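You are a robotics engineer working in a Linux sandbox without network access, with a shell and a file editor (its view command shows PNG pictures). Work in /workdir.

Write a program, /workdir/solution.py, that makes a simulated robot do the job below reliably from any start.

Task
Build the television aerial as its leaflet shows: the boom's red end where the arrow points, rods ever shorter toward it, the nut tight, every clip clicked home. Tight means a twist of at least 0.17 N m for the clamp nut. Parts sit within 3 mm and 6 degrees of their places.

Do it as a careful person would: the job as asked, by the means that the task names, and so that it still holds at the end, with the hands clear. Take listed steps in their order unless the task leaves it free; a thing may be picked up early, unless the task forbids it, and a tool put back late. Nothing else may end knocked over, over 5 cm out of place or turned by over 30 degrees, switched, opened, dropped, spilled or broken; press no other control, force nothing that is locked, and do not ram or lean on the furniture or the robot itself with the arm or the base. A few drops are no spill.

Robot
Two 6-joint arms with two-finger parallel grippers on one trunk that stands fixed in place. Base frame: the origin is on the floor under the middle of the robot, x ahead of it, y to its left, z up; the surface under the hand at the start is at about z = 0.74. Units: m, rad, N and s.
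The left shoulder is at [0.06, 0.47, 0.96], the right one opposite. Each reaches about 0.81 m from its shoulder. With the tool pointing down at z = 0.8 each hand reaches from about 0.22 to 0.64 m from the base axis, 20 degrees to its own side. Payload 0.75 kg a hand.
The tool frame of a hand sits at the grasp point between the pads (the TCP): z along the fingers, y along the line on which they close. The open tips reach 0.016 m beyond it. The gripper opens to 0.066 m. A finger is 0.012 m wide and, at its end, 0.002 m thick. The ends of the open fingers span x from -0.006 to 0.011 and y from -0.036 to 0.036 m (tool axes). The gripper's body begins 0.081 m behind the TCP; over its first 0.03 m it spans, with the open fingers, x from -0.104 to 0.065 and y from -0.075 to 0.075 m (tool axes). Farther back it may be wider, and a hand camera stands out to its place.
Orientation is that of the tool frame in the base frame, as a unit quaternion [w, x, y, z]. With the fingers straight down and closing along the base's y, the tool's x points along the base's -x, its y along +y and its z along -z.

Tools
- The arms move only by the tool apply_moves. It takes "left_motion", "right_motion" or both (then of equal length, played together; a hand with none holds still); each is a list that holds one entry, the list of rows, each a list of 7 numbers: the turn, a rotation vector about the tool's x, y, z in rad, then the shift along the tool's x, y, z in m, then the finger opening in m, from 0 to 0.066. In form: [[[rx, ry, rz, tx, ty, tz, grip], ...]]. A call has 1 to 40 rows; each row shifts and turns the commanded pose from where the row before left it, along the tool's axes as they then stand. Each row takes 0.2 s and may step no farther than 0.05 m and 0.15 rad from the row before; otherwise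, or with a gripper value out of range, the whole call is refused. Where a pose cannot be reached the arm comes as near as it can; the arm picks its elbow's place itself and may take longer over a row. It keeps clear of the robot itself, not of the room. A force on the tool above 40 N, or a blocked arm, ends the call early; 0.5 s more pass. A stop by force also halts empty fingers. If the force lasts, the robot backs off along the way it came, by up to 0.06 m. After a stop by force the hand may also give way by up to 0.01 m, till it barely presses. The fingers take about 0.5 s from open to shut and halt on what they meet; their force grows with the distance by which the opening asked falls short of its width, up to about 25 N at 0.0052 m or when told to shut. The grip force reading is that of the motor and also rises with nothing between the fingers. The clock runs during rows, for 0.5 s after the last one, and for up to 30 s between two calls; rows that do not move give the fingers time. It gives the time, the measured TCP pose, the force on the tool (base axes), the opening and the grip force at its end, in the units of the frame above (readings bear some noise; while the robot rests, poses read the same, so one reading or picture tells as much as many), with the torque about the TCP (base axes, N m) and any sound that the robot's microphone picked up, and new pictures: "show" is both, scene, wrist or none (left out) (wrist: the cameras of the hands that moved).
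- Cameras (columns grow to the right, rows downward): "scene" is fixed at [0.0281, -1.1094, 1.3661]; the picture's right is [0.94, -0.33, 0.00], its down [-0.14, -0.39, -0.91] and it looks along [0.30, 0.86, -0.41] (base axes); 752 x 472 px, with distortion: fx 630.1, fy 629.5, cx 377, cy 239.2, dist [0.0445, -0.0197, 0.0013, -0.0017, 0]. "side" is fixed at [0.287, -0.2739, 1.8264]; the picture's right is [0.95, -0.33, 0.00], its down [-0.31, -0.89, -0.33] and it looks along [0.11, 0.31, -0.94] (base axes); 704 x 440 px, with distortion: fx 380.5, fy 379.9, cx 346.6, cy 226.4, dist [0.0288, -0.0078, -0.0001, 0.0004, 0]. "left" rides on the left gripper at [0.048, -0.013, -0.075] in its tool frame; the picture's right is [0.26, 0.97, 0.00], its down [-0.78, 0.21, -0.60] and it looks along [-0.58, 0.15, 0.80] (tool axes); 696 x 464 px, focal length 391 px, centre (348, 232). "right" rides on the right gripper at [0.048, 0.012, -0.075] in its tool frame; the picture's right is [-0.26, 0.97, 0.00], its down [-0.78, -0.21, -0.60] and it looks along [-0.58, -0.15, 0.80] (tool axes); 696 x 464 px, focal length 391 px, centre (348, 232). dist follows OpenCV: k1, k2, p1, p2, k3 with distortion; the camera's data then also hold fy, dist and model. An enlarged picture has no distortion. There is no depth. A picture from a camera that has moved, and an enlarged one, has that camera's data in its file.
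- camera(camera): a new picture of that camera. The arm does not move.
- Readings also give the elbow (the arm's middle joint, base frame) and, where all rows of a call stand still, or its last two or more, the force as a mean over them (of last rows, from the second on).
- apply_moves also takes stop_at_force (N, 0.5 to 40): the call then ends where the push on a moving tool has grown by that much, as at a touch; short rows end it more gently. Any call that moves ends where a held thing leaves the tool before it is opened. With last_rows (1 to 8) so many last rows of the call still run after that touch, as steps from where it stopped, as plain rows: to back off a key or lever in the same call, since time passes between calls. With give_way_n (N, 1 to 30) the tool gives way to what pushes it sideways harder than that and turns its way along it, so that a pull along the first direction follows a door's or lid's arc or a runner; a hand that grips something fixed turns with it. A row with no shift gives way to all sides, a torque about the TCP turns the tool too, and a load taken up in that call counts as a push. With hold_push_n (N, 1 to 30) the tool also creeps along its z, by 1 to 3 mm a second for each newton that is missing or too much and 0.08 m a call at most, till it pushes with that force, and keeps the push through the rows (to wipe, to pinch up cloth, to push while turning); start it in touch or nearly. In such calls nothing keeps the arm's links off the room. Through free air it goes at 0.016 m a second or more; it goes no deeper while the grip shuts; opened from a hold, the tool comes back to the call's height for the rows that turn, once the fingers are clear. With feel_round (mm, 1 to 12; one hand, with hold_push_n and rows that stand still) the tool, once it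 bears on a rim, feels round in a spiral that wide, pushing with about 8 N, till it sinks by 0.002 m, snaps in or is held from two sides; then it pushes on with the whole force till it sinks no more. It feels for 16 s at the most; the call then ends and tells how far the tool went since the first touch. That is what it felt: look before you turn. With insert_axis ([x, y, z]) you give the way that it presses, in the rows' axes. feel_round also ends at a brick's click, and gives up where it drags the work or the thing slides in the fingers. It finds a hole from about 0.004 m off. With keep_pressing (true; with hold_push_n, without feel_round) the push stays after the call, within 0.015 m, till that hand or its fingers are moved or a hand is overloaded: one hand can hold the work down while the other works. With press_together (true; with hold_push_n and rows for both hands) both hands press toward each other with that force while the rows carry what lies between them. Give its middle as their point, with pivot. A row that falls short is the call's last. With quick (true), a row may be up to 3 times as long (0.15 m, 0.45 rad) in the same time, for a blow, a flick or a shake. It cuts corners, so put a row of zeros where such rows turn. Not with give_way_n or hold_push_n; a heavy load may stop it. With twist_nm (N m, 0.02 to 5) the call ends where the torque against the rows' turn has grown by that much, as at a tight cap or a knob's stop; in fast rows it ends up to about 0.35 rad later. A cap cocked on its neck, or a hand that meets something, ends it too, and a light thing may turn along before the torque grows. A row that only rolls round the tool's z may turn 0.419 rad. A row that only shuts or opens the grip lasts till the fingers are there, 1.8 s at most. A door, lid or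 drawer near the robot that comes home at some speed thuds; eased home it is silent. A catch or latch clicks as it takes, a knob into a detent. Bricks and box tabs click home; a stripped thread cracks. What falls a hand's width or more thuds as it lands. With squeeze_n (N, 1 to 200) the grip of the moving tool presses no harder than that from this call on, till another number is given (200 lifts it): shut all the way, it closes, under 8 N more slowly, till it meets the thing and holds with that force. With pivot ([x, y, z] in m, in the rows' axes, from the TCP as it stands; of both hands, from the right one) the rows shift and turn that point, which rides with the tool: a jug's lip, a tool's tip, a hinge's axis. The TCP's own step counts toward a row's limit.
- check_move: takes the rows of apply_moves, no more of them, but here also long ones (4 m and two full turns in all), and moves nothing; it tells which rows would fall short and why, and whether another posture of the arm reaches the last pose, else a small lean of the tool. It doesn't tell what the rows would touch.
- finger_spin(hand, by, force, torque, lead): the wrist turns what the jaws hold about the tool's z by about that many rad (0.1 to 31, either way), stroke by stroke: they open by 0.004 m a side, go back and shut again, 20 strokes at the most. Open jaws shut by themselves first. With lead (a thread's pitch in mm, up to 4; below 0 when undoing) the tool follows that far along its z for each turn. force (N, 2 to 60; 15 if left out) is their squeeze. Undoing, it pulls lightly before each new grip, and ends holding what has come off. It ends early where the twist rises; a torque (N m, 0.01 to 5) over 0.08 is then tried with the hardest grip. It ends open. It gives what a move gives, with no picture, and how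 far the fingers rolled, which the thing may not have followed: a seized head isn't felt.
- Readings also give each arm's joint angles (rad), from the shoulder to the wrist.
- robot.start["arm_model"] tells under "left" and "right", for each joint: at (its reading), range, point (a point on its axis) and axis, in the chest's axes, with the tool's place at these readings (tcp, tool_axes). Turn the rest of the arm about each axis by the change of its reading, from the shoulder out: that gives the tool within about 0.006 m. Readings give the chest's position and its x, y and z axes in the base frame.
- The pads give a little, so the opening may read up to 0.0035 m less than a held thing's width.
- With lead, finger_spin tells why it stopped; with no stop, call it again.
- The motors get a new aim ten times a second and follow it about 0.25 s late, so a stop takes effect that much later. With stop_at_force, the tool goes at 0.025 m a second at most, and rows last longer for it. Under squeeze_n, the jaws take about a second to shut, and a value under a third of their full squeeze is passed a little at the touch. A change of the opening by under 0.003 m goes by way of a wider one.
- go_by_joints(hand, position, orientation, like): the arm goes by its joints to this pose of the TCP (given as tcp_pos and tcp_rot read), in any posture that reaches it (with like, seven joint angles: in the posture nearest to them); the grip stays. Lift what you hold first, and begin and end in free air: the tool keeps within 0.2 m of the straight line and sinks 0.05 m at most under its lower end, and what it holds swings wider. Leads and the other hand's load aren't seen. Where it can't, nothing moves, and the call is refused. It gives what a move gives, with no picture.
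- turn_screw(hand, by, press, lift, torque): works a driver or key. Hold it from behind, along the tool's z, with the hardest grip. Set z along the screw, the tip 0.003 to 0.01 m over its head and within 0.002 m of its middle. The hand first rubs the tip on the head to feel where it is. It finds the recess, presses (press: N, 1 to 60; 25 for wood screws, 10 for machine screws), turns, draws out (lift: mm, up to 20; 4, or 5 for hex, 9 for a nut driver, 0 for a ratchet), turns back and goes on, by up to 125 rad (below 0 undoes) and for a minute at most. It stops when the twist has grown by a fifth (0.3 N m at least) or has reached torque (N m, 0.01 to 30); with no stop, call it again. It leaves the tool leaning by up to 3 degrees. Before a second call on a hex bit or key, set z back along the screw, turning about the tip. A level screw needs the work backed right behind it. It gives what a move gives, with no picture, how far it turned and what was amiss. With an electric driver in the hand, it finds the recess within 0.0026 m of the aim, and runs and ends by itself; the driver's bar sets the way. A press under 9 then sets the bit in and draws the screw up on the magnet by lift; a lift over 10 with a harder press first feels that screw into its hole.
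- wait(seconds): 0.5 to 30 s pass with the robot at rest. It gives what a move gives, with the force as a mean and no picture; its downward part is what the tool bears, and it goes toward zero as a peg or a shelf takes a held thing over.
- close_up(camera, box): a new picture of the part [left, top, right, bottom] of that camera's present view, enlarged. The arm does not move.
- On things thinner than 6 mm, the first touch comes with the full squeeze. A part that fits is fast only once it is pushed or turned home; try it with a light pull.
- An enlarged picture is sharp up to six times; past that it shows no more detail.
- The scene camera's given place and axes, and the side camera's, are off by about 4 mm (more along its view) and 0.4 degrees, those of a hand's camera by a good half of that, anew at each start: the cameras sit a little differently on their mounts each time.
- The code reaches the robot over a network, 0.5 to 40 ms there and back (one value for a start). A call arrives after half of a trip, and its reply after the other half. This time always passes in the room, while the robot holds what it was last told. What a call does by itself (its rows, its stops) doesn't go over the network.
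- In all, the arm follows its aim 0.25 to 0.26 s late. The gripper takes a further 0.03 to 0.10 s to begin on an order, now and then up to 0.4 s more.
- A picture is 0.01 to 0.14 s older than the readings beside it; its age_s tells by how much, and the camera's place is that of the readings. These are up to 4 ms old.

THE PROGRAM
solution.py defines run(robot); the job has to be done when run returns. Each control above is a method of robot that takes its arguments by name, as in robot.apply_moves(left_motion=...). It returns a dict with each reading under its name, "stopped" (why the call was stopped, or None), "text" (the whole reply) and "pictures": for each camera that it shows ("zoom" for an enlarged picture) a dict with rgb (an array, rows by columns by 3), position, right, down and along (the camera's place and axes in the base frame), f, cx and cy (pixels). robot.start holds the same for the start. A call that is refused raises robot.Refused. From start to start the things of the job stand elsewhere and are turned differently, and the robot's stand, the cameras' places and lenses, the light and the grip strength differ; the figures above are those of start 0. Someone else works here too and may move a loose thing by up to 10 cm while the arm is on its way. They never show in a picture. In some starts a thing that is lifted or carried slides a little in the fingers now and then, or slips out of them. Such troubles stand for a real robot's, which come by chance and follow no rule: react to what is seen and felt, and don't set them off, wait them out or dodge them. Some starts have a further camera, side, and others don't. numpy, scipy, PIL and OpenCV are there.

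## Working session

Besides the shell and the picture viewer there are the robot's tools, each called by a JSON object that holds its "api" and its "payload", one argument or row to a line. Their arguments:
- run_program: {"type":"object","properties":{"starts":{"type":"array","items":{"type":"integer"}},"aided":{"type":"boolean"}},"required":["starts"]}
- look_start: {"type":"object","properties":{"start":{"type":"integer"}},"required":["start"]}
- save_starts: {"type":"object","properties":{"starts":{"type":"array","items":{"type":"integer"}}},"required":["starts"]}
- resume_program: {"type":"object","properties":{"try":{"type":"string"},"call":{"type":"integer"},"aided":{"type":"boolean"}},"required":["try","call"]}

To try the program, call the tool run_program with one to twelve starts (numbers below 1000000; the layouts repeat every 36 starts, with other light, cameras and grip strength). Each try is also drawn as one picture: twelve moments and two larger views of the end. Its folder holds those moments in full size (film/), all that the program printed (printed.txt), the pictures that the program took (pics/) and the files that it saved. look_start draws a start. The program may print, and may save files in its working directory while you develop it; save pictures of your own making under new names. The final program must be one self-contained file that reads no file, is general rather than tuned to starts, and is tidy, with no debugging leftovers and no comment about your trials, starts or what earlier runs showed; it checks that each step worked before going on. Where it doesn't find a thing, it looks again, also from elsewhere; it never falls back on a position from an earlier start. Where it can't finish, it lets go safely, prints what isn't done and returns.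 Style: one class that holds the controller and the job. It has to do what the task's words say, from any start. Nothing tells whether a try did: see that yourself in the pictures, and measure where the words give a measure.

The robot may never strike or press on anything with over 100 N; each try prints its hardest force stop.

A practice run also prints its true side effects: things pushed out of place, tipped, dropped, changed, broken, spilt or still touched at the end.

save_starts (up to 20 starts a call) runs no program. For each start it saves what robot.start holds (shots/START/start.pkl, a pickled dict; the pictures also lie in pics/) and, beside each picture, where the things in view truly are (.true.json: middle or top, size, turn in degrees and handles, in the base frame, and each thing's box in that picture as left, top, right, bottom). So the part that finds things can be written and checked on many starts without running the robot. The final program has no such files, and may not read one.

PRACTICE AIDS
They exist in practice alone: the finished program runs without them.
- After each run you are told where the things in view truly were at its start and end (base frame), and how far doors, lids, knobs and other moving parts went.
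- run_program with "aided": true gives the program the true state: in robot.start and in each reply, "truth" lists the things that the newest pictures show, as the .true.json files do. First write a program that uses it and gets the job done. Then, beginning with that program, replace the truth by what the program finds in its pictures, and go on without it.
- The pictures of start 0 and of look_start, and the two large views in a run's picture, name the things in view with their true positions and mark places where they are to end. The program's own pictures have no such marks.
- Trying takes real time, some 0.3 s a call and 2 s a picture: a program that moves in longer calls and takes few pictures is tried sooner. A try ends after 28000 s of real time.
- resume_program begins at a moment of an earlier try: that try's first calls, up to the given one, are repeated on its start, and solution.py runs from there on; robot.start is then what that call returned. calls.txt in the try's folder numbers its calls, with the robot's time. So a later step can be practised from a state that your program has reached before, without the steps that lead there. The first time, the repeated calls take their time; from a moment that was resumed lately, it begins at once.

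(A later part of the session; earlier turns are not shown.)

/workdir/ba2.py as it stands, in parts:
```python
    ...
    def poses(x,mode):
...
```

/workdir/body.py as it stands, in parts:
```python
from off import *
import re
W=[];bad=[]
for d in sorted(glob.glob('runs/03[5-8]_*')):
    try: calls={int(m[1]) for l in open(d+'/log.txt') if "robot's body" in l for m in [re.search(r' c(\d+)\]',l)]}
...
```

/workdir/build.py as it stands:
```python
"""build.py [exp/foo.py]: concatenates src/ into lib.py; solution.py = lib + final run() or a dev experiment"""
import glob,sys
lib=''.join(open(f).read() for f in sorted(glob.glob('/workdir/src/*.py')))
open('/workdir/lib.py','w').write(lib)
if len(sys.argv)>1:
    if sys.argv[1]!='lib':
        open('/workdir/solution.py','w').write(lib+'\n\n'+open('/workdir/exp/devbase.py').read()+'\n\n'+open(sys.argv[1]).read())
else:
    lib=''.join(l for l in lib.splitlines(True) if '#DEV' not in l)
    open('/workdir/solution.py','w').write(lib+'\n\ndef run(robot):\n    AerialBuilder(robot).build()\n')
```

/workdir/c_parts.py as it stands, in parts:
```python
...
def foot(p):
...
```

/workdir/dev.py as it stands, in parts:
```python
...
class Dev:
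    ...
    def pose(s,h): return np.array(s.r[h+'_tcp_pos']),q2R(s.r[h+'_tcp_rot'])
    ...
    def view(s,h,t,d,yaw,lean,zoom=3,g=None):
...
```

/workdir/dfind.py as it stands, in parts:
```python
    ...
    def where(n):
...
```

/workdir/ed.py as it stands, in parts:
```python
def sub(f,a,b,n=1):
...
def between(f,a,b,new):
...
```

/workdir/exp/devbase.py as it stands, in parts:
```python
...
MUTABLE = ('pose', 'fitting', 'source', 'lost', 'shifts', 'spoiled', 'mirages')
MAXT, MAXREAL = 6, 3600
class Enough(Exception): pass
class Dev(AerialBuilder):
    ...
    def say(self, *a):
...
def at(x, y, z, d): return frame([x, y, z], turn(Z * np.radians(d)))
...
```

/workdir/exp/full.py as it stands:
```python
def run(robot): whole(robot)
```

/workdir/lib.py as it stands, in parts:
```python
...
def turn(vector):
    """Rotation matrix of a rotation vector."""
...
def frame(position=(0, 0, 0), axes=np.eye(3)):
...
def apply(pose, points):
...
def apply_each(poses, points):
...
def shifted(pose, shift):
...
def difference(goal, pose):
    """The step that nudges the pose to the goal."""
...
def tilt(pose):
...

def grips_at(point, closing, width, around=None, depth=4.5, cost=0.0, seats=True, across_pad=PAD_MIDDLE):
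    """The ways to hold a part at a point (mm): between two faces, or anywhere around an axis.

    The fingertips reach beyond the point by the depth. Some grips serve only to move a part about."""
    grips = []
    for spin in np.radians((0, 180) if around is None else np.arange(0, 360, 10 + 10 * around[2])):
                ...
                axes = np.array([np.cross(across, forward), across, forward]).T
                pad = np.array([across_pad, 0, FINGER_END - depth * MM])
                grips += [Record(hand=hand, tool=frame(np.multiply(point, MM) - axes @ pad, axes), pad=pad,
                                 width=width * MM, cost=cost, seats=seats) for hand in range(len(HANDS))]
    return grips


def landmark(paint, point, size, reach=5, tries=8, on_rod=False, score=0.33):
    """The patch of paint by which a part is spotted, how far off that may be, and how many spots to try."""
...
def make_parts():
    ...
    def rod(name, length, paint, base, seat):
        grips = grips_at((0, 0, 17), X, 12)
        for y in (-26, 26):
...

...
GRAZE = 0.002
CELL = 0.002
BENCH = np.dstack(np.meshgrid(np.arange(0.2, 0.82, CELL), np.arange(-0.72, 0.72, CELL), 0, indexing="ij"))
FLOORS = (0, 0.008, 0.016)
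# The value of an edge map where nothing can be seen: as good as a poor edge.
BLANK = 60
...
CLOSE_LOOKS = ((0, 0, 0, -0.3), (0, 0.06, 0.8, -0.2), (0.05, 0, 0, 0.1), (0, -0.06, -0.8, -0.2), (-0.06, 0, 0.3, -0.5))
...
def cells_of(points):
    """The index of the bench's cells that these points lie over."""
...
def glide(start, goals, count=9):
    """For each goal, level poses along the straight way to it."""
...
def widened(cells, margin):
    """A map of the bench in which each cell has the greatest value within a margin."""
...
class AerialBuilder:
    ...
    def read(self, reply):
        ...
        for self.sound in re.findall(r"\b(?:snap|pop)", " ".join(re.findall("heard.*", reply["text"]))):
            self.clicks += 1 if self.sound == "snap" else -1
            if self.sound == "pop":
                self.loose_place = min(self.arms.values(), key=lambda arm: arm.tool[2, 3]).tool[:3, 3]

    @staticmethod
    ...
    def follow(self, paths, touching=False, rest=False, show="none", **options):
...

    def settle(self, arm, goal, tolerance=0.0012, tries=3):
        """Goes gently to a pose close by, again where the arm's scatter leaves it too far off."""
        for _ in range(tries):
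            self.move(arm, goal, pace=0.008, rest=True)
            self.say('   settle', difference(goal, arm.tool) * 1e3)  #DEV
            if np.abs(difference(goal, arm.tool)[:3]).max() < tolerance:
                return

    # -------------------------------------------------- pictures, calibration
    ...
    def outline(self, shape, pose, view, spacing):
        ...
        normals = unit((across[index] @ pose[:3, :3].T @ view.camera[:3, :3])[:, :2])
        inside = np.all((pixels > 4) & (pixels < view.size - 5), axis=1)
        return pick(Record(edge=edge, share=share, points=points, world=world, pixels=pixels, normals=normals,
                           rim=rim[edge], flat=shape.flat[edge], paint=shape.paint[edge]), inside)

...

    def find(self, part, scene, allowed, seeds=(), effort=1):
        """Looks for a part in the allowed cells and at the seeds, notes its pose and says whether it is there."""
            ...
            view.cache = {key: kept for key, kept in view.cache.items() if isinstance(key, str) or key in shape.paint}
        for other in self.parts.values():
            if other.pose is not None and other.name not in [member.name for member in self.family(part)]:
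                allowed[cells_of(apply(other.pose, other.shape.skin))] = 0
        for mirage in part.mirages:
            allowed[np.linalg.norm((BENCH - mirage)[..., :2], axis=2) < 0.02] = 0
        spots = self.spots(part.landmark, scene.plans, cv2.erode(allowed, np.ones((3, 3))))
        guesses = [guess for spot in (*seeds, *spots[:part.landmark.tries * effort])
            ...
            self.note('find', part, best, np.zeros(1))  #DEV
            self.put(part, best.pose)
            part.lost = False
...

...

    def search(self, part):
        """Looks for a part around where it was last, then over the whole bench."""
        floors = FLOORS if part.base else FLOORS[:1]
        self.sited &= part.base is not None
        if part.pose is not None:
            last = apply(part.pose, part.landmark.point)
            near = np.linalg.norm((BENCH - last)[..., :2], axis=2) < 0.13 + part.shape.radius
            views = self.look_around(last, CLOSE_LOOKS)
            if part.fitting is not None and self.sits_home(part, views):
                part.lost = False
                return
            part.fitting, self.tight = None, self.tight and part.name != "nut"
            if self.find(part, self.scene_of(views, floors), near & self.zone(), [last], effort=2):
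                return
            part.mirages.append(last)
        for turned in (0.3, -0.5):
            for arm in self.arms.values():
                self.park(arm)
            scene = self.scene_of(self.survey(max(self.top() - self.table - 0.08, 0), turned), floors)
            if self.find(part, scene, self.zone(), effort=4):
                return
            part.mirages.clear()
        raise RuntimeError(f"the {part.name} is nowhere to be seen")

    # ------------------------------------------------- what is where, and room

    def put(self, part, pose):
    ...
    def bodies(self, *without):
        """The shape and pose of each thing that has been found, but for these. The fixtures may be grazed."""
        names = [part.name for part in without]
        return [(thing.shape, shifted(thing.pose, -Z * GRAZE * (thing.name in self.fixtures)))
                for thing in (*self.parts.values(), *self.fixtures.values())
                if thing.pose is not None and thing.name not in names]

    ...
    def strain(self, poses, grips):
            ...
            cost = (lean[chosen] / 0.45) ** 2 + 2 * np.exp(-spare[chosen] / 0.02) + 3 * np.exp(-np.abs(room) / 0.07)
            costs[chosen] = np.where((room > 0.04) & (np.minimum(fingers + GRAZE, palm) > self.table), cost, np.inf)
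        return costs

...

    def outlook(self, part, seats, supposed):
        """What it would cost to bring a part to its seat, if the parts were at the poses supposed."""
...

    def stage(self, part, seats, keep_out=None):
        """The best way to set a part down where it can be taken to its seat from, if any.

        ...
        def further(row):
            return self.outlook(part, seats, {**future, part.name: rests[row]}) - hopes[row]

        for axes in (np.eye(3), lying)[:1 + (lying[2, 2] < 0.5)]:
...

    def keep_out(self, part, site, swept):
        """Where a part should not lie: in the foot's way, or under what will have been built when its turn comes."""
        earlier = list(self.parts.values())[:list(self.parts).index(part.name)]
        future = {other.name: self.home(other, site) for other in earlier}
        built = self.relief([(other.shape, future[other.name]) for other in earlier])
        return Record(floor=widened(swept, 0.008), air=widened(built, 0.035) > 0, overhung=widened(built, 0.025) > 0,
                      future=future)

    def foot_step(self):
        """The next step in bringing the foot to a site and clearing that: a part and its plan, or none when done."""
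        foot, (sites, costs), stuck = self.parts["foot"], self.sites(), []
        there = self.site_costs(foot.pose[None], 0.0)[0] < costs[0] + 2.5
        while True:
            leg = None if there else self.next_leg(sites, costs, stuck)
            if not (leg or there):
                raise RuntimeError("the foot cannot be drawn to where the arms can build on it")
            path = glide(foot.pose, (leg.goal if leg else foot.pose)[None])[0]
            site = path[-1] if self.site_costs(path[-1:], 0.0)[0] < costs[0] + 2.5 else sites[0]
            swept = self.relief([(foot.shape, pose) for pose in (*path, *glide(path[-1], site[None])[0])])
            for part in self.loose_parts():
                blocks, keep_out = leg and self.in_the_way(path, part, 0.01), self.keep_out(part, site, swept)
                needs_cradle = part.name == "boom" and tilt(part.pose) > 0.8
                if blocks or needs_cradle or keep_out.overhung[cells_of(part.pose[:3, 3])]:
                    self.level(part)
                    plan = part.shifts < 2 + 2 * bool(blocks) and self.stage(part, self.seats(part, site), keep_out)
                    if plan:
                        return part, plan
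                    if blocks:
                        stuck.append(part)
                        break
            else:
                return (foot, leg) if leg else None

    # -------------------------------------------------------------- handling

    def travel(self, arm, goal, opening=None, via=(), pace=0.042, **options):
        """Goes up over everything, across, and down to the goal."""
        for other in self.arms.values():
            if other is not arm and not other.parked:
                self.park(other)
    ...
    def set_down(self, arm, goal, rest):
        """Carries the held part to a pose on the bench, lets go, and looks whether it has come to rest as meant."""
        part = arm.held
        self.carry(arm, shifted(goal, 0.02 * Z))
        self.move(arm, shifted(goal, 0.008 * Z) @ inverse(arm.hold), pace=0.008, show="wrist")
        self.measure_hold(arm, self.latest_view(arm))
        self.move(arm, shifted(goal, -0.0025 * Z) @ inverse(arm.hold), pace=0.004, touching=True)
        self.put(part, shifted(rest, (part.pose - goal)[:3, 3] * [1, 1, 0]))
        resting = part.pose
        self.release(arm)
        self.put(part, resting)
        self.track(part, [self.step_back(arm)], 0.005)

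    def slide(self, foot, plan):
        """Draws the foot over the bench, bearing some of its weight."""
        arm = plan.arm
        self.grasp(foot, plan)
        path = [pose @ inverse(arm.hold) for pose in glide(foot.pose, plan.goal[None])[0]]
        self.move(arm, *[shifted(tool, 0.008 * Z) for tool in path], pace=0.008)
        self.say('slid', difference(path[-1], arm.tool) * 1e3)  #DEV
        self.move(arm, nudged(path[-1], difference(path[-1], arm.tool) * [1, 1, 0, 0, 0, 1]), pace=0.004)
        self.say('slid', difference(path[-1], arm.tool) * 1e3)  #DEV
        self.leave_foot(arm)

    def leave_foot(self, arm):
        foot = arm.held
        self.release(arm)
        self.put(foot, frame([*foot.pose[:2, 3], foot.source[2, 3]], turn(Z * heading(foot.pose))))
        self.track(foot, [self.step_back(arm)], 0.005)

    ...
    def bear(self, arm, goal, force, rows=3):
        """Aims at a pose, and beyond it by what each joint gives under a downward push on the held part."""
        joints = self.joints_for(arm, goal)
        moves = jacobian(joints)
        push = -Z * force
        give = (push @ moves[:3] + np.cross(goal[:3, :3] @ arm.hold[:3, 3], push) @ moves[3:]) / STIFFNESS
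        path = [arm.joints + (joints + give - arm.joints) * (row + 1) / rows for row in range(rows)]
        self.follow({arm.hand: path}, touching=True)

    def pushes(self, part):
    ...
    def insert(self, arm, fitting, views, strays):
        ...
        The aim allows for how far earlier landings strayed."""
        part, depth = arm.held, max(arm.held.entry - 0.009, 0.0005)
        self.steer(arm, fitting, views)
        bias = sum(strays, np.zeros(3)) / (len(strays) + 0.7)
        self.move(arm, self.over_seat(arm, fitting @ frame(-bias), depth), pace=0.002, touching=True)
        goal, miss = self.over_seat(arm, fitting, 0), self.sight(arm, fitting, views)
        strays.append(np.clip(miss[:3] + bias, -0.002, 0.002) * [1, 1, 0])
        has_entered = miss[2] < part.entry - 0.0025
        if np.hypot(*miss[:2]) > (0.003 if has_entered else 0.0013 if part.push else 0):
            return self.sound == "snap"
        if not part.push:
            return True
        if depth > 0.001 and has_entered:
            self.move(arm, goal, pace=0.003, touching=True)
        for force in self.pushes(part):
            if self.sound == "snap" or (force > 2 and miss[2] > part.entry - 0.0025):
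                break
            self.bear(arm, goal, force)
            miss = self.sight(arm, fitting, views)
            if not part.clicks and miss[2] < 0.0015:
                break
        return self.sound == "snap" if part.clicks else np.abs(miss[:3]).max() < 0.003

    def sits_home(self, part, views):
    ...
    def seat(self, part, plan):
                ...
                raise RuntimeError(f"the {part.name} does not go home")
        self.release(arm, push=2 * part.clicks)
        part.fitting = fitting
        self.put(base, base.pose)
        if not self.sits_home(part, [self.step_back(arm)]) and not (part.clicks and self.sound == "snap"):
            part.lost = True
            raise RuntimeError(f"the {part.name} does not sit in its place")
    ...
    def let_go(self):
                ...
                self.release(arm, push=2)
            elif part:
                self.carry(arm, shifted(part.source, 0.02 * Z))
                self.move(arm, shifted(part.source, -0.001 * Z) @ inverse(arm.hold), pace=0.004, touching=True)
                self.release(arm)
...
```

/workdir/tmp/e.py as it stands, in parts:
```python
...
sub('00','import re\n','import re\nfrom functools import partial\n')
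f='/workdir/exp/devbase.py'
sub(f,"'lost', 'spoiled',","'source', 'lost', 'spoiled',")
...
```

View /workdir/tmp/m.png

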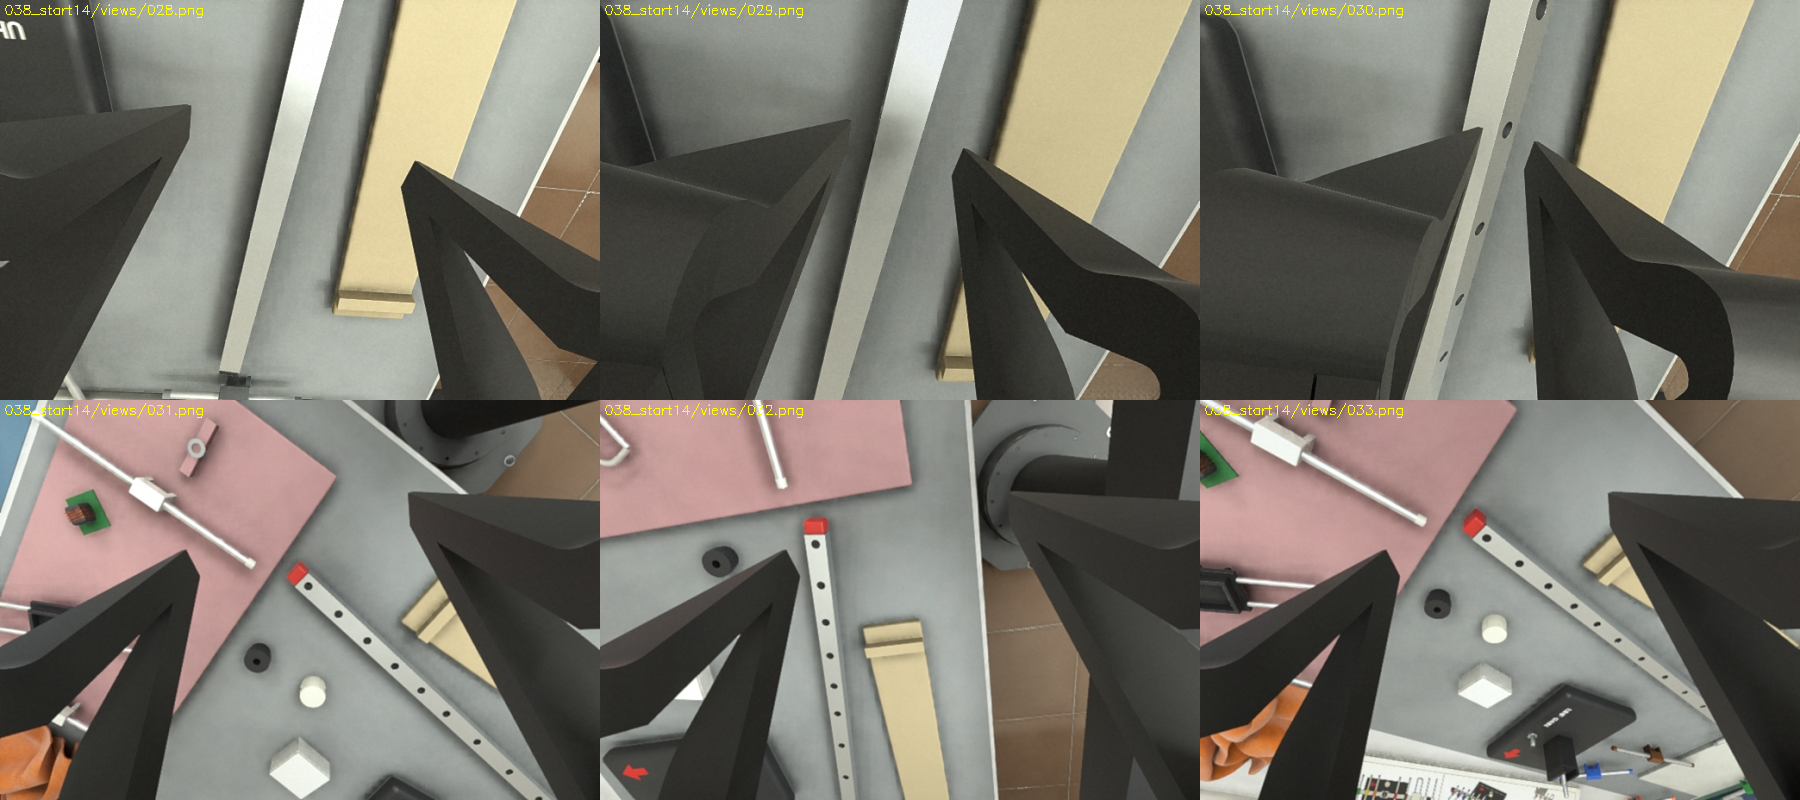

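```bash
cd /workdir; export OMP_NUM_THREADS=1; cat ed.py; cat > tmp/e1.py <<'E'
import sys; sys.path.insert(0,'/workdir')
from ed import *
# 1 grip floor
sub('10','''def grips_at(point, closing, width, around=None, depth=4.5, cost=0.0, seats=True, across_pad=PAD_MIDDLE):
    """The ways to hold a part at a point (mm): between two faces, or anywhere around an axis.

    The fingertips reach beyond the point by the depth. Some grips serve only to move a part about."""
''','''def grips_at(point, closing, width, around=None, depth=4.5, above=-np.inf, cost=0.0, seats=True):
    """The ways to hold a part at a point (mm): between two faces, or anywhere around an axis.

    The fingertips reach beyond the point by the depth, but stay above a height. Some grips do not serve to seat it."""
''')
sub('10','''                pad = np.array([across_pad, 0, FINGER_END - depth * MM])
                grips += [Record(hand=hand, tool=frame(np.multiply(point, MM) - axes @ pad, axes), pad=pad,
                                 width=width * MM, cost=cost, seats=seats) for hand in range(len(HANDS))]
''','''                pad = np.array([PAD_MIDDLE, 0, FINGER_END - depth * MM])
                tool = frame(np.multiply(point, MM) - axes @ pad, axes)
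                tool[2, 3] += max(above * MM - lowest_of_hand(tool, 0)[0], 0)
                grips += [Record(hand=hand, tool=tool, pad=pad, width=width * MM, cost=cost, seats=seats)
                          for hand in range(len(HANDS))]
''')
sub('10','grips = grips_at((0, 0, 17), X, 12)','grips = grips_at((0, 0, 17), X, 12, depth=3.5, above=13.5)')
# 4 near edges
sub('55','''        inside = np.all((pixels > 4) & (pixels < view.size - 5), axis=1)
''','''        inside = np.all((pixels > 4) & (pixels < view.size - 5), axis=1)
        inside &= np.linalg.norm(world - view.camera[:3, 3], axis=1) > 0.045
''')
# settle
sub('40','''        for _ in range(tries):
            self.move(arm, goal, pace=0.008, rest=True)
            self.say('   settle', difference(goal, arm.tool) * 1e3)  #DEV
            if np.abs(difference(goal, arm.tool)[:3]).max() < tolerance:
                return
''','''        miss = np.zeros(3)
        for _ in range(tries):
            self.move(arm, shifted(goal, np.clip(0.4 * miss, -MM, MM)), pace=0.008, rest=True)
            self.say('   settle', difference(goal, arm.tool) * 1e3)  #DEV
            miss = (goal - arm.tool)[:3, 3]
            if np.abs(miss).max() < tolerance:
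                return
''')
sub('40','tolerance=0.0012, tries=3','tolerance=0.0012, tries=4')
# 5 capped clicks
sub('40','''            self.clicks += 1 if self.sound == "snap" else -1
            if self.sound == "pop":
                self.loose_place = min(self.arms.values(), key=lambda arm: arm.tool[2, 3]).tool[:3, 3]
''','''            arm = min(self.arms.values(), key=lambda arm: arm.tool[2, 3])
            if self.sound == "snap":
                self.clicks = min(self.clicks + 1, len(self.clips()) + bool(arm.held and arm.held.fitting is None))
            else:
                self.clicks, self.loose_place = self.clicks - 1, arm.tool[:3, 3]
''')
# 6 trunk
sub('60','''            costs[chosen] = np.where((room > 0.04) & (np.minimum(fingers + GRAZE, palm) > self.table), cost, np.inf)
''','''            clear = (np.minimum(fingers + GRAZE, palm) > self.table) & clears_trunk(tools[chosen])
            costs[chosen] = np.where(clear & (room > 0.04), cost, np.inf)
''')
open('/workdir/src/08_gripper.py','a').write('''

def clears_trunk(tools):
    """Whether the wrist, the camera and the housing keep off the robot's trunk, at each of these tool poses."""
    points = apply_each(tools, np.array([(0, 0, -WRIST), (0.06, 0, -0.09), (-0.106, 0, -0.125)]))
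    return np.all((points[..., 0] > 0.175) | (np.abs(points[..., 1]) > 0.27), -1)
''')
# 3 insert
sub('70','''        part, depth = arm.held, max(arm.held.entry - 0.009, 0.0005)
        self.steer(arm, fitting, views)
        bias = sum(strays, np.zeros(3)) / (len(strays) + 0.7)
        self.move(arm, self.over_seat(arm, fitting @ frame(-bias), depth), pace=0.002, touching=True)
        goal, miss = self.over_seat(arm, fitting, 0), self.sight(arm, fitting, views)
        strays.append(np.clip(miss[:3] + bias, -0.002, 0.002) * [1, 1, 0])
        has_entered = miss[2] < part.entry - 0.0025
        if np.hypot(*miss[:2]) > (0.003 if has_entered else 0.0013 if part.push else 0):
            return self.sound == "snap"
        if not part.push:
            return True
        if depth > 0.001 and has_entered:
            self.move(arm, goal, pace=0.003, touching=True)
        for force in self.pushes(part):
            if self.sound == "snap" or (force > 2 and miss[2] > part.entry - 0.0025):
                break
            self.bear(arm, goal, force)
            miss = self.sight(arm, fitting, views)
            if not part.clicks and miss[2] < 0.0015:
                break
        return self.sound == "snap" if part.clicks else np.abs(miss[:3]).max() < 0.003
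''','''        part = arm.held
        height = max(part.entry - (0.009 if part.push else 0.0045), 0.0005)
        self.steer(arm, fitting, views)
        bias = sum(strays, np.zeros(3)) / (len(strays) + 0.7)
        self.move(arm, self.over_seat(arm, fitting @ frame(-bias), height), pace=0.002, touching=True)
        if self.sound == "snap":
            return True
        goal, miss = self.over_seat(arm, fitting, 0), self.sight(arm, fitting, views)
        strays.append(np.clip(miss[:3] + bias, -0.002, 0.002) * [1, 1, 0])
        has_entered = miss[2] < part.entry - 0.0025
        if np.hypot(*miss[:2]) > (0.003 if has_entered else 0.0013 if part.push else 0):
            return False
        if not part.push:
            self.move(arm, self.over_seat(arm, fitting, 0.005), pace=0.002, touching=True)
            return self.sight(arm, fitting, views)[2] < part.entry - 0.005
        if height > 0.001 and has_entered:
            self.move(arm, goal, pace=0.003, touching=True)
        for force in self.pushes(part):
            if self.sound != "snap":
                self.bear(arm, goal, force)
            if self.sound == "snap":
                return True
            miss = self.sight(arm, fitting, views)
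            if miss[2] > part.entry - 0.0025 or (not part.clicks and miss[2] < 0.0015):
                break
        return not part.clicks and np.abs(miss[:3]).max() < 0.003
''')
sub('70','''        self.release(arm, push=2 * part.clicks)
        part.fitting = fitting
        self.put(base, base.pose)
''','''        part.fitting = fitting
        self.release(arm, push=2 * part.clicks)
        self.put(base, base.pose)
''')
sub('80','''            elif part:
                self.carry(''','''            elif part:
                self.move(arm, shifted(arm.tool, 0.03 * Z), pace=0.008)
                self.carry(''')
sub('exp/devbase.py','MAXT, MAXREAL = 6, 3600','MAXT, MAXREAL = 14, 3600')
E
python3 tmp/e1.py; grep -n "across_pad" src/*
```

```text
def sub(f,a,b,n=1):
    f='/workdir/src/'+f if '/' not in f else f
    import glob; f=glob.glob(f+'*')[0] if not f.endswith('.py') else f
    s=open(f).read(); assert s.count(a)>=1,(f,a); open(f,'w').write(s.replace(a,b) if n==0 else s.replace(a,b,n))
def between(f,a,b,new):
    import glob; f=glob.glob('/workdir/src/'+f+'*')[0]; s=open(f).read(); i=s.index(a); j=s.index(b,i) if b else len(s)
    open(f,'w').write(s[:i]+new+s[j:])
```

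```bash
cd /workdir; export OMP_NUM_THREADS=1; cat > tmp/e2.py <<'E'
import sys; sys.path.insert(0,'/workdir')
from ed import *
sub('70','''        """Aims at a pose, and beyond it by what each joint gives under a downward push on the held part."""
''','''        """Aims at a pose, and beyond it by what each joint gives under a downward push on the held part.

        Even a joint that is to stay is aimed afresh, which ends any push to the side."""
''')
sub('70','''        path = [arm.joints + (joints + give - arm.joints) * (row + 1) / rows for row in range(rows)]
        self.follow({arm.hand: path}, touching=True)
''','''        change = joints + give - arm.joints
        change = np.where(np.abs(change) < 0.0005, 0.0005 * np.sign(arm.slack), change)
        self.follow({arm.hand: [arm.joints + change * (row + 1) / rows for row in range(rows)]}, touching=True)
''')
# boom's way up
sub('57','''    def find(self, part, scene, allowed, seeds=(), effort=1):''','''    def right_way_up(self, part, pose):
        """The boom looks the same upside down. On its side, it has tumbled off its cradle with its top ahead."""
        if part.name != "boom" or tilt(pose) < 0.8:
            return pose
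        lay_on_side = part.pose is not None and tilt(part.pose) > 0.8
        ahead = part.pose[:3, 2] if lay_on_side else (pose - self.fixtures["cradle"].pose)[:3, 3]
        return pose if pose[:3, 2] @ ahead > 0 else pose @ frame(Z * part.shape.high[2], turn(X * np.pi))

    def find(self, part, scene, allowed, seeds=(), effort=1):''')
sub('57','self.put(part, best.pose)','self.put(part, self.right_way_up(part, best.pose))')
# search on the plate and in the seat
sub('57','''        for other in self.parts.values():
            if other.pose is not None and other.name not in [member.name for member in self.family(part)]:
                allowed[cells_of(apply(other.pose, other.shape.skin))] = 0
''','''        for other in self.parts.values():
            if other.pose is not None and other.name not in [member.name for member in self.family(part)]:
                points = apply(other.pose, other.shape.skin)
                is_floor = other.base is None and PLATE in scene.floors
                allowed[cells_of(points[points[:, 2] > self.table + PLATE + 0.005] if is_floor else points)] = 0
''')
sub('10','FLOORS = (0, 0.008, 0.016)\n','''# The heights at which things lie: the bench, the mats and their ribs. What falls may also land on the foot's plate.
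FLOORS, PLATE = (0, 0.008, 0.016), 0.021
''')
between('58','    def search(self, part):',None,'''    def search(self, part):
        """Looks for a part around where it was last, then over the whole bench."""
        floors, seeds = (*FLOORS, PLATE) if part.base else FLOORS[:1], []
        self.sited &= part.base is not None
        if part.pose is not None:
            last, seat = apply(part.pose, part.landmark.point), self.home(part, self.parts["foot"].pose)
            views = self.look_around(last, CLOSE_LOOKS)
            if part.fitting is not None and self.sits_home(part, views):
                part.lost = False
                return
            part.fitting, self.tight = None, self.tight and part.name != "nut"
            was_at_seat = part.base is not None and np.linalg.norm((part.pose - seat)[:3, 3]) < 0.05
            scene = self.scene_of(views, (*floors, *[seat[2, 3] - self.table] * was_at_seat))
            near = np.linalg.norm((BENCH - last)[..., :2], axis=2) < 0.13 + part.shape.radius
            if self.find(part, scene, near & self.zone(), [last], effort=2):
                return
            part.mirages.append(last)
        for turned in (0.3, -0.5):
            for arm in self.arms.values():
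                self.park(arm)
            scene = self.scene_of(self.survey(max(self.top() - self.table - 0.08, 0), turned), floors)
            if self.find(part, scene, self.zone(), effort=4):
                return
            part.mirages.clear()
        raise RuntimeError(f"the {part.name} is nowhere to be seen")
''')
sub('58','floors, seeds = (*FLOORS, PLATE) if part.base else FLOORS[:1], []','floors = (*FLOORS, PLATE) if part.base else FLOORS[:1]')
sub('58','was_at_seat = part.base is not None and np.linalg.norm((part.pose - seat)[:3, 3]) < 0.05','was_at_seat = part.base is not None and bool(np.linalg.norm((part.pose - seat)[:3, 3]) < 0.05)')
# plate may be grazed
sub('60','''        """The shape and pose of each thing that has been found, but for these. The fixtures may be grazed."""
        names = [part.name for part in without]
        return [(thing.shape, shifted(thing.pose, -Z * GRAZE * (thing.name in self.fixtures)))
''','''        """The shape and pose of each thing that has been found, but for these. What serves as floor may be grazed."""
        names = [part.name for part in without]
        floors = [*self.fixtures, *["foot"] * (names == ["washer"])]
        return [(thing.shape, shifted(thing.pose, -Z * GRAZE * (thing.name in floors)))
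''')
# hemmed in
between('65','    def keep_out(self',None,'''    def keep_out(self, part, site, swept):
        """Where a part should not lie: in the foot's way, or under what will have been built when its turn comes."""
        earlier = list(self.parts.values())[:list(self.parts).index(part.name)]
        future = {other.name: self.home(other, site) for other in earlier}
        built = self.relief([(other.shape, future[other.name]) for other in earlier])
        room = cv2.distanceTransform(np.uint8(built == 0), cv2.DIST_L2, 5) * CELL
        return Record(floor=widened(swept, 0.008), air=room < 0.035, room=room, future=future)

    def gets_hemmed_in(self, part, site, keep_out):
        """Whether what is built before it will make a part hard to get at."""
        room, seats = keep_out.room[cells_of(part.pose[:3, 3])], self.seats(part, site)
        return room < 0.025 or (room < 0.08 and not part.shifts and self.outlook(part, seats, keep_out.future) > 15)

    def foot_step(self):
        """The next step in bringing the foot to a site and clearing that: a part and its plan, or none when done."""
        foot, (sites, costs), stuck = self.parts["foot"], self.sites(), []
        begun = self.parts["boom"].fitting is not None
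        there = self.site_costs(foot.pose[None], 0.0)[0] < costs[0] + (6 if begun else 2.5)
        while True:
            leg = None if there else self.next_leg(sites, costs, stuck)
            if not (leg or there or begun):
                raise RuntimeError("the foot cannot be drawn to where the arms can build on it")
            path = glide(foot.pose, (leg.goal if leg else foot.pose)[None])[0]
            site = sites[0] if leg and self.site_costs(path[-1:], 0.0)[0] > costs[0] + 2.5 else path[-1]
            swept = self.relief([(foot.shape, pose) for pose in (*path, *glide(path[-1], site[None])[0])])
            for part in self.loose_parts():
                self.level(part)
                blocks, keep_out = leg and self.in_the_way(path, part, 0.01), self.keep_out(part, site, swept)
                needs_cradle = part.name == "boom" and tilt(part.pose) > 0.8
                if blocks or needs_cradle or self.gets_hemmed_in(part, site, keep_out):
                    plan = part.shifts < 2 + 2 * bool(blocks) and self.stage(part, self.seats(part, site), keep_out)
                    if plan:
                        return part, plan
                    if blocks:
                        stuck.append(part)
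                        break
            else:
                return (foot, leg) if leg else None
''')
E
python3 tmp/e2.py; python3 build.py lib; cat tplan.py; cat tall.sh; grep -n "high" src/05_shapes.py
```

```text
"""offline dry run of the planner on found layouts"""
from off import *
from tfind import survey_of
def dry(s,verbose=True):
    r=f'runs/033_start{s}'; r=r if os.path.isdir(r) else f'runs/018_start{s}'
    S=pickle.load(open(r+'/state.pkl','rb')); B=Off.__new__(Off); B.parts=make_parts(); B.fixtures=make_fixtures(); B.arms=S['arms']
    B.table,P=pickle.load(open(f'tmp/found{s}.pkl','rb'))
    for n,p in {**B.parts,**B.fixtures}.items(): p.pose=P[n]
    for f in B.fixtures.values(): f.pose=frame([*f.pose[:2,3],B.table],turn(Z*heading(f.pose)))
    B.station=(P['pink mat'][1,3]+P['cream mat'][1,3])/2; out=[]; t0=time.time()
    def d(part,p): return '%s:%s%.0f(%.0f,%.0f)'%(part.name.split()[0],p.arm.hand[0],p.cost,np.degrees(np.pi-tilt(part.pose@p.grip.tool)),np.degrees(np.pi-tilt(p.goal@p.grip.tool)))+('' if p.rest is None and part.base else '->%.0f,%.0f,%.0f'%(p.goal[0,3]*1e3,p.goal[1,3]*1e3,np.degrees(heading(p.goal))))
    try:
        site=B.sites()[0][0]; out.append('st %.0f site %.0f %.0f %.0f foot %.0f %.0f %.0f |'%(B.station*1e3,*site[:2,3]*1e3,np.degrees(heading(site)),*P['foot'][:2,3]*1e3,np.degrees(heading(P['foot']))))
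        for i in range(14):
            st=B.foot_step()
            if not st: break
            part,p=st; out.append(d(part,p)); B.put(part,p.goal if p.rest is None else p.rest)
        out.append('| %.0fs |'%(time.time()-t0))
        for part in list(B.parts.values())[1:]:
            if part.pose is None: out.append(part.name+' MISSING'); continue
            for i in range(5):
                mv,p=B.route(part)
                if p.rest is not None or p.cost>8 or verbose: out.append(d(part,p))
                if p.rest is None: part.fitting=inverse(B.parts[part.base].pose)@p.goal; B.put(part,p.goal); break
                B.put(part,p.rest)
            else: out.append('LOOP'); break
    except RuntimeError as e: out.append('ERR '+str(e))
    print(s,'%.0fs'%(time.time()-t0),' '.join(out),flush=True); return B
if __name__=='__main__':
    for s in sys.argv[1:]: dry(int(s),len(sys.argv)==2)
export OMP_NUM_THREADS=1; python3 build.py lib
(python3 tfind.py 1 2 3 4 5 6 7 8 9 10 > tmp/a.txt 2>&1 &  python3 tfind.py 11 12 13 14 15 16 17 18 19 > tmp/b.txt 2>&1; wait); cat tmp/a.txt tmp/b.txt | cut -c1-150
116:    low, high = skin.min(0), skin.max(0)
117:    centre = (low + high) / 2
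124:        low=low, high=high, radius=np.linalg.norm(skin - centre, axis=1).max(),
141:        points = points[np.all((points > shape.low - gap) & (points < shape.high + gap), axis=1)]
```

```bash
cd /workdir; export OMP_NUM_THREADS=1; sed -i 's/B.put(part,p.goal if p.rest is None else p.rest)$/B.put(part,p.goal if p.rest is None else p.rest); part.shifts+=1/; s/out.append(d(part,p))$/out.append(d(mv,p))/; s/                B.put(part,p.rest)$/                B.put(mv,p.rest); mv.shifts+=1/' tplan.py; (python3 tfind.py 11 14 | cut -c1-200; python3 tplan.py 11 14 1 2 3 4 5 6 7 8 > tmp/a.txt 2>&1 ) & (python3 - <<'E'
from off import *
B=builder('038_start11',148); k=B.parts['washer']; k.lost=True
for a in B.arms.values(): a.held=None
views=[load(B,n) for n in range(78,83)]; last=apply(k.pose,k.landmark.point)
t=time.time(); sc=B.scene_of(views,(*FLOORS,PLATE,0.0743)); near=np.linalg.norm((BENCH-last)[...,:2],axis=2)<0.13
print(B.find(k,sc,near&B.zone(),[last],effort=2),k.pose[:3,3],np.degrees(tilt(k.pose)),time.time()-t)
try:
    mv,p=B.route(k); print(mv.name,p.cost,p.rest is None,p.opening,(k.pose@p.grip.tool)[:3,:3])
except Exception as e: print(e)
E
python3 tplan.py 9 10 12 13 15 16 17 18 19 > tmp/b.txt 2>&1); wait; cat tmp/a.txt tmp/b.txt
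```

```text
find washer [30.  0. 28. 26.] [35.  0. 33. 30.] [0.]
True [ 0.46 -0.12  0.76] 0.000897104867891293 8.150856018066406
no arm can get at the washer
11 t 26 
14 t 23 bracket: err -1.0 tilt 94(+0) score 0.58;
11 9s st 6 site 425 -90 90 foot 605 -98 -87 | boom:r31(23,55)->321,-16,93 bracket:r1(0,0)->369,-389,3 cover:r1(0,0)->444,-384,3 balun:r2(2,0)->284,-218,93 nut:r1(0,0)->363,-289,-177 foot:r6(30,30)->425,-130,85 | 6s | red:l3(12,12)->323,-15,-27 brown:l1(7,8)->322,9,3 orange:l8(41,41)->322,9,-177
14 18s st 109 site 425 -30 85 foot 568 129 3 | boom:l31(15,54)->326,83,90 high:r1(0,0)->278,-117,-180 cover:r5(30,30)->553,-191,90 knob:r5(8,7)->403,-191,-60 nut:r2(0,0)->354,-291,120 foot:l3(22,22)->425,-30,85 | 15s | red:l9(37,38) brown:l1(0,0)->328,33,-180 bracket:r8(41,46)->504,-266,0
1 14s st 59 site 390 -50 85 foot 458 50 -158 | red:l5(0,0)->344,118,149 cover:r1(0,0)->362,-332,-91 balun:r2(16,8)->287,-331,179 foot:l2(15,15)->390,-50,85 | 8s | brown:l4(15,15)->267,-5,-1 blue:l45(0,0)->469,116,-161 blue:l12(31,54)->448,342,89 bracket:l13(38,38)->542,-35,29
2 9s st 15 site 430 -100 90 foot 508 45 -89 | dipole:r1(0,0)->510,-311,-180 brown:l2(0,0)->283,13,0 purple:l1(0,0)->481,364,-60 nut:r0(0,0)->385,-261,120 foot:l26(15,15)->460,127,90 foot:l4(30,30)->430,-80,90 | 7s | red:l1(7,8)->333,-11,0 blue:l10(30,30)->507,239,90
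3 8s st -83 site 400 -70 90 foot 494 -81 -86 | boom:r2(1,0)->296,-169,88 grey:l1(8,8)->412,227,-2 balun:r1(0,0)->362,-397,-2 foot:r2(8,8)->420,-90,90 | 6s | red:l1(0,0)->302,-19,-2 brown:l1(0,0)->302,-19,-2 blue:l12(50,50)->540,297,118
4 7s st -89 site 445 -110 85 foot 534 -67 177 | yellow:l2(8,8)->303,-13,-9 balun:r1(2,0)->397,-382,51 nut:r1(15,15)->384,-304,-159 foot:r3(23,22)->445,-120,85 | 4s | red:l2(7,8)->352,-20,171 brown:l1(7,8)->352,-20,-9 orange:l6(30,30)->348,-45,-9 bracket:r11(30,30)
5 10s st 12 site 425 -90 85 foot 518 11 -85 | purple:l1(0,0)->585,377,5 cover:r0(0,0)->418,-364,155 knob:r2(0,0)->435,-262,95 foot:r28(30,30)->460,-54,45 foot:r1(8,8)->440,-100,85 | 7s | nut:r9(53,38) red:l1(0,0)->314,4,-175 brown:l1(0,0)->314,4,5 orange:l5(21,21)->314,4,5
6 12s st -85 site 425 -90 85 foot 546 -102 -22 | brown:l2(6,8)->273,-54,-2 nut:r0(0,0)->388,-358,-2 foot:r2(15,15)->425,-90,85 | 4s | red:l11(40,44)->324,-30,178 green:l11(30,30) purple:l47(10,10)->354,119,-95 purple:l11(30,54)->334,270,28 cover:r14(45,45)
7 9s st 108 site 405 -30 85 foot 557 73 44 | balun:r2(15,15)->352,-292,-92 knob:r3(0,0)->404,-218,178 foot:l2(23,22)->405,-30,85 | 6s | brown:l5(22,20)->311,35,178 grey:l13(54,54)->445,381,-122
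8 8s st -150 site 410 -80 90 foot 571 -199 50 | dipole:r0(0,0)->512,-477,-150 red:l2(15,15)->309,-78,0 orange:r2(8,8)->386,-353,150 purple:l3(22,22)->458,123,120 foot:r1(7,8)->410,-80,90 | 6s | brown:l1(0,0)->308,47,150 grey:l9(42,42)->357,222,-90
9 9s st 6 site 415 -80 85 foot 550 21 165 | high:r1(0,0)->521,-327,176 dipole:r1(8,8)->326,-262,146 foot:l4(30,30)->415,-70,85 | 5s | red:l1(0,0)->319,-11,-4 brown:l18(40,40)->321,14,176 blue:l4(20,20)->447,356,-94 bracket:r13(30,30)->418,-369,-4
10 11s st -87 site 430 -100 90 foot 555 -70 4 | boom:r2(2,0)->331,-136,-91 brown:l2(8,8)->282,-11,-1 balun:r1(0,0)->529,-288,-91 foot:r3(23,22)->430,-100,90 | 6s | red:l2(8,8)->332,-11,-1 orange:l7(31,31)->333,14,149 blue:l26(37,57)->510,237,119
12 10s st 21 site 420 -80 85 foot 586 -95 -40 | boom:l3(1,0)->324,25,88 bracket:r1(0,0)->436,-329,118 balun:r2(7,8)->337,-276,-92 foot:r3(23,22)->420,-90,85 | 4s | nut:r13(30,60) red:l1(0,0)->323,0,178 brown:l1(0,0)->323,0,-2 green:l6(25,25)->511,343,178
13 7s st -39 site 430 -100 90 foot 550 7 137 | low:r3(0,0)->411,-389,-150 nut:r1(0,0)->460,-364,0 foot:r4(30,30)->430,-100,90 | 4s | red:l1(0,0)->333,36,0 brown:l2(15,15)->333,-14,0 orange:l1(0,0)->333,36,0 blue:l16(30,30)->531,312,30 bracket:r6(30,30)->510,-363,-30
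15 9s st 5 site 435 -100 90 foot 553 -15 -69 | boom:r2(1,0)->335,-50,91 bracket:r1(0,0)->287,-176,-89 balun:r1(0,0)->286,-101,-179 nut:r1(8,7)->389,-299,151 foot:r21(30,30)->440,-147,90 | 5s | red:l2(0,0)->334,0,1 brown:l1(0,0)->334,0,-179 orange:l11(25,25)->334,0,1 yellow:l1(0,0)->334,25,1 blue:l8(21,21)->333,50,1
16 9s st -43 site 430 -90 85 foot 490 -57 14 | dipole:r1(0,0)->468,-350,-2 cover:r1(0,0)->393,-346,178 foot:r2(15,15)->435,-110,90 | 5s | red:l1(0,0)->332,6,178 brown:l1(0,0)->332,6,178 orange:l6(30,30)->334,31,178 high:r8(30,30)->415,-422,88
17 5s st 4 site 425 -90 85 foot 551 46 91 | nut:r1(0,0)->298,-155,-94 foot:l7(37,38)->435,-90,90 | 3s | red:l1(0,0)->332,-7,-4 brown:l2(15,15)->330,-32,-4
18 7s st -95 site 415 -80 85 foot 479 -252 8 | orange:l3(8,8)->276,53,-5 grey:r6(18,18)->307,125,175 foot:r0(0,0)->415,-80,85 | 5s | red:l4(22,22)->317,-51,-5 brown:l1(7,8)->319,-27,175
19 8s st 4 site 420 -90 90 foot 573 74 30 | high:r2(7,8)->277,-204,4 bracket:r2(15,15)->357,-274,-176 balun:r2(0,0)->440,-394,-56 foot:l7(37,38)->425,-70,85 | 5s | red:l1(6,8)->315,-1,-176 brown:l1(0,0)->313,23,4
```

```bash
cd /workdir; export OMP_NUM_THREADS=1; cat > tmp/e3.py <<'E'
import sys; sys.path.insert(0,'/workdir')
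from ed import *
between('60','    def outlook(self','    def stage(self','''    @contextmanager
    def supposing(self, poses):
        """Lets the planning see the parts at these poses."""
        actual = {name: self.parts[name].pose for name in poses}
        for name, pose in poses.items():
            self.parts[name].pose = pose
        yield
        for name, pose in actual.items():
            self.parts[name].pose = pose

    def outlook(self, part, seats):
        """What it costs to bring a part to its seat, straight or by way of another place."""
        plan, cost = self.plan(part, seats), self.detour(part.pose, seats)
        if plan:
            return min(plan.cost, cost)
        plan = self.plan_in_place(part)
        return cost + plan.cost if plan else np.inf

''')
sub('60','''            return self.outlook(part, seats, {**future, part.name: rests[row]}) - hopes[row]
''','''            with self.supposing({**future, part.name: rests[row]}):
                return self.outlook(part, seats) - hopes[row]
''')
sub('00','import re\n','import re\nfrom contextlib import contextmanager\n')
between('65','    def gets_hemmed_in','    def foot_step','''    def gets_hemmed_in(self, part, keep_out):
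        """Whether what is built before it will make a part hard to get at."""
        room = keep_out.room[cells_of(part.pose[:3, 3])]
        if not 0.025 < room < 0.08:
            return room < 0.08
        with self.supposing(keep_out.future):
            plan = self.plan_in_place(part)
        return not plan or plan.cost > 3

''')
sub('65','self.gets_hemmed_in(part, site, keep_out)','self.gets_hemmed_in(part, keep_out)')
E
python3 tmp/e3.py; python3 build.py lib; (python3 tplan.py 11 14 1 2 3 4 5 6 7 8 > tmp/a.txt 2>&1 ) & python3 tplan.py 9 10 12 13 15 16 17 18 19 > tmp/b.txt 2>&1; wait; cat tmp/a.txt tmp/b.txt | cut -d'|' -f1,2 | sed 's/st .*|//'; grep -c "ERR\|LOOP" tmp/a.txt tmp/b.txt; python3 build.py exp/full.py
```

```text
11 10s  boom:r31(23,55)->321,-16,93 bracket:r1(0,0)->369,-389,3 cover:r1(0,0)->444,-384,3 balun:r2(2,0)->284,-218,93 nut:r1(0,0)->363,-289,-177 foot:r6(30,30)->425,-130,85 
14 19s  boom:l31(15,54)->326,83,90 high:r1(0,0)->278,-117,-180 cover:r5(30,30)->553,-191,90 knob:r5(8,7)->403,-191,-60 nut:r2(0,0)->354,-291,120 foot:l3(22,22)->425,-30,85 
1 13s  cover:r1(0,0)->362,-332,-91 balun:r2(16,8)->287,-331,179 foot:l2(15,15)->390,-50,85 
2 10s  dipole:r1(0,0)->510,-311,-180 brown:l2(0,0)->283,13,0 purple:l1(0,0)->481,364,-60 nut:r0(0,0)->385,-261,120 foot:l26(15,15)->460,127,90 foot:l4(30,30)->430,-80,90 
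3 9s  boom:r2(1,0)->296,-169,88 grey:l1(8,8)->412,227,-2 balun:r1(0,0)->362,-397,-2 foot:r2(8,8)->420,-90,90 
4 7s  yellow:l2(8,8)->303,-13,-9 balun:r1(2,0)->397,-382,51 nut:r1(15,15)->384,-304,-159 foot:r3(23,22)->445,-120,85 
5 12s  purple:l1(0,0)->585,377,5 cover:r0(0,0)->418,-364,155 knob:r2(0,0)->435,-262,95 foot:r28(30,30)->460,-54,45 foot:r1(8,8)->440,-100,85 
6 12s  cover:r0(0,0)->412,-383,28 nut:r1(0,0)->467,-260,118 foot:r2(15,15)->425,-90,85 
7 9s  balun:r2(15,15)->352,-292,-92 knob:r3(0,0)->404,-218,178 foot:l2(23,22)->405,-30,85 
8 8s  dipole:r0(0,0)->512,-477,-150 red:l2(15,15)->309,-78,0 orange:r2(8,8)->386,-353,150 purple:l3(22,22)->458,123,120 foot:r1(7,8)->410,-80,90 
9 8s  high:r1(0,0)->521,-327,176 dipole:r1(8,8)->326,-262,146 foot:l4(30,30)->415,-70,85 
10 10s  boom:r2(2,0)->331,-136,-91 balun:r1(0,0)->352,-486,-31 foot:r4(23,22)->430,-130,90 
12 10s  boom:l3(1,0)->324,25,88 bracket:r1(0,0)->436,-329,118 balun:r2(7,8)->337,-276,-92 foot:r3(23,22)->420,-90,85 
13 8s  low:r3(0,0)->411,-389,-150 nut:r1(0,0)->460,-364,0 foot:r4(30,30)->430,-100,90 
15 10s  boom:r2(1,0)->335,-50,91 bracket:r1(0,0)->287,-176,-89 balun:r1(0,0)->286,-101,-179 nut:r1(8,7)->389,-299,151 foot:r21(30,30)->440,-147,90 
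16 9s  dipole:r1(0,0)->468,-350,-2 cover:r1(0,0)->393,-346,178 foot:r2(15,15)->435,-110,90 
17 5s  nut:r1(0,0)->298,-155,-94 foot:l7(37,38)->435,-90,90 
18 7s  orange:l3(8,8)->276,53,-5 grey:r6(18,18)->307,125,175 foot:r0(0,0)->415,-80,85 
19 7s  high:r2(7,8)->277,-204,4 bracket:r2(15,15)->357,-274,-176 balun:r2(0,0)->440,-394,-56 foot:l7(37,38)->425,-70,85 
tmp/a.txt:0
tmp/b.txt:0
```

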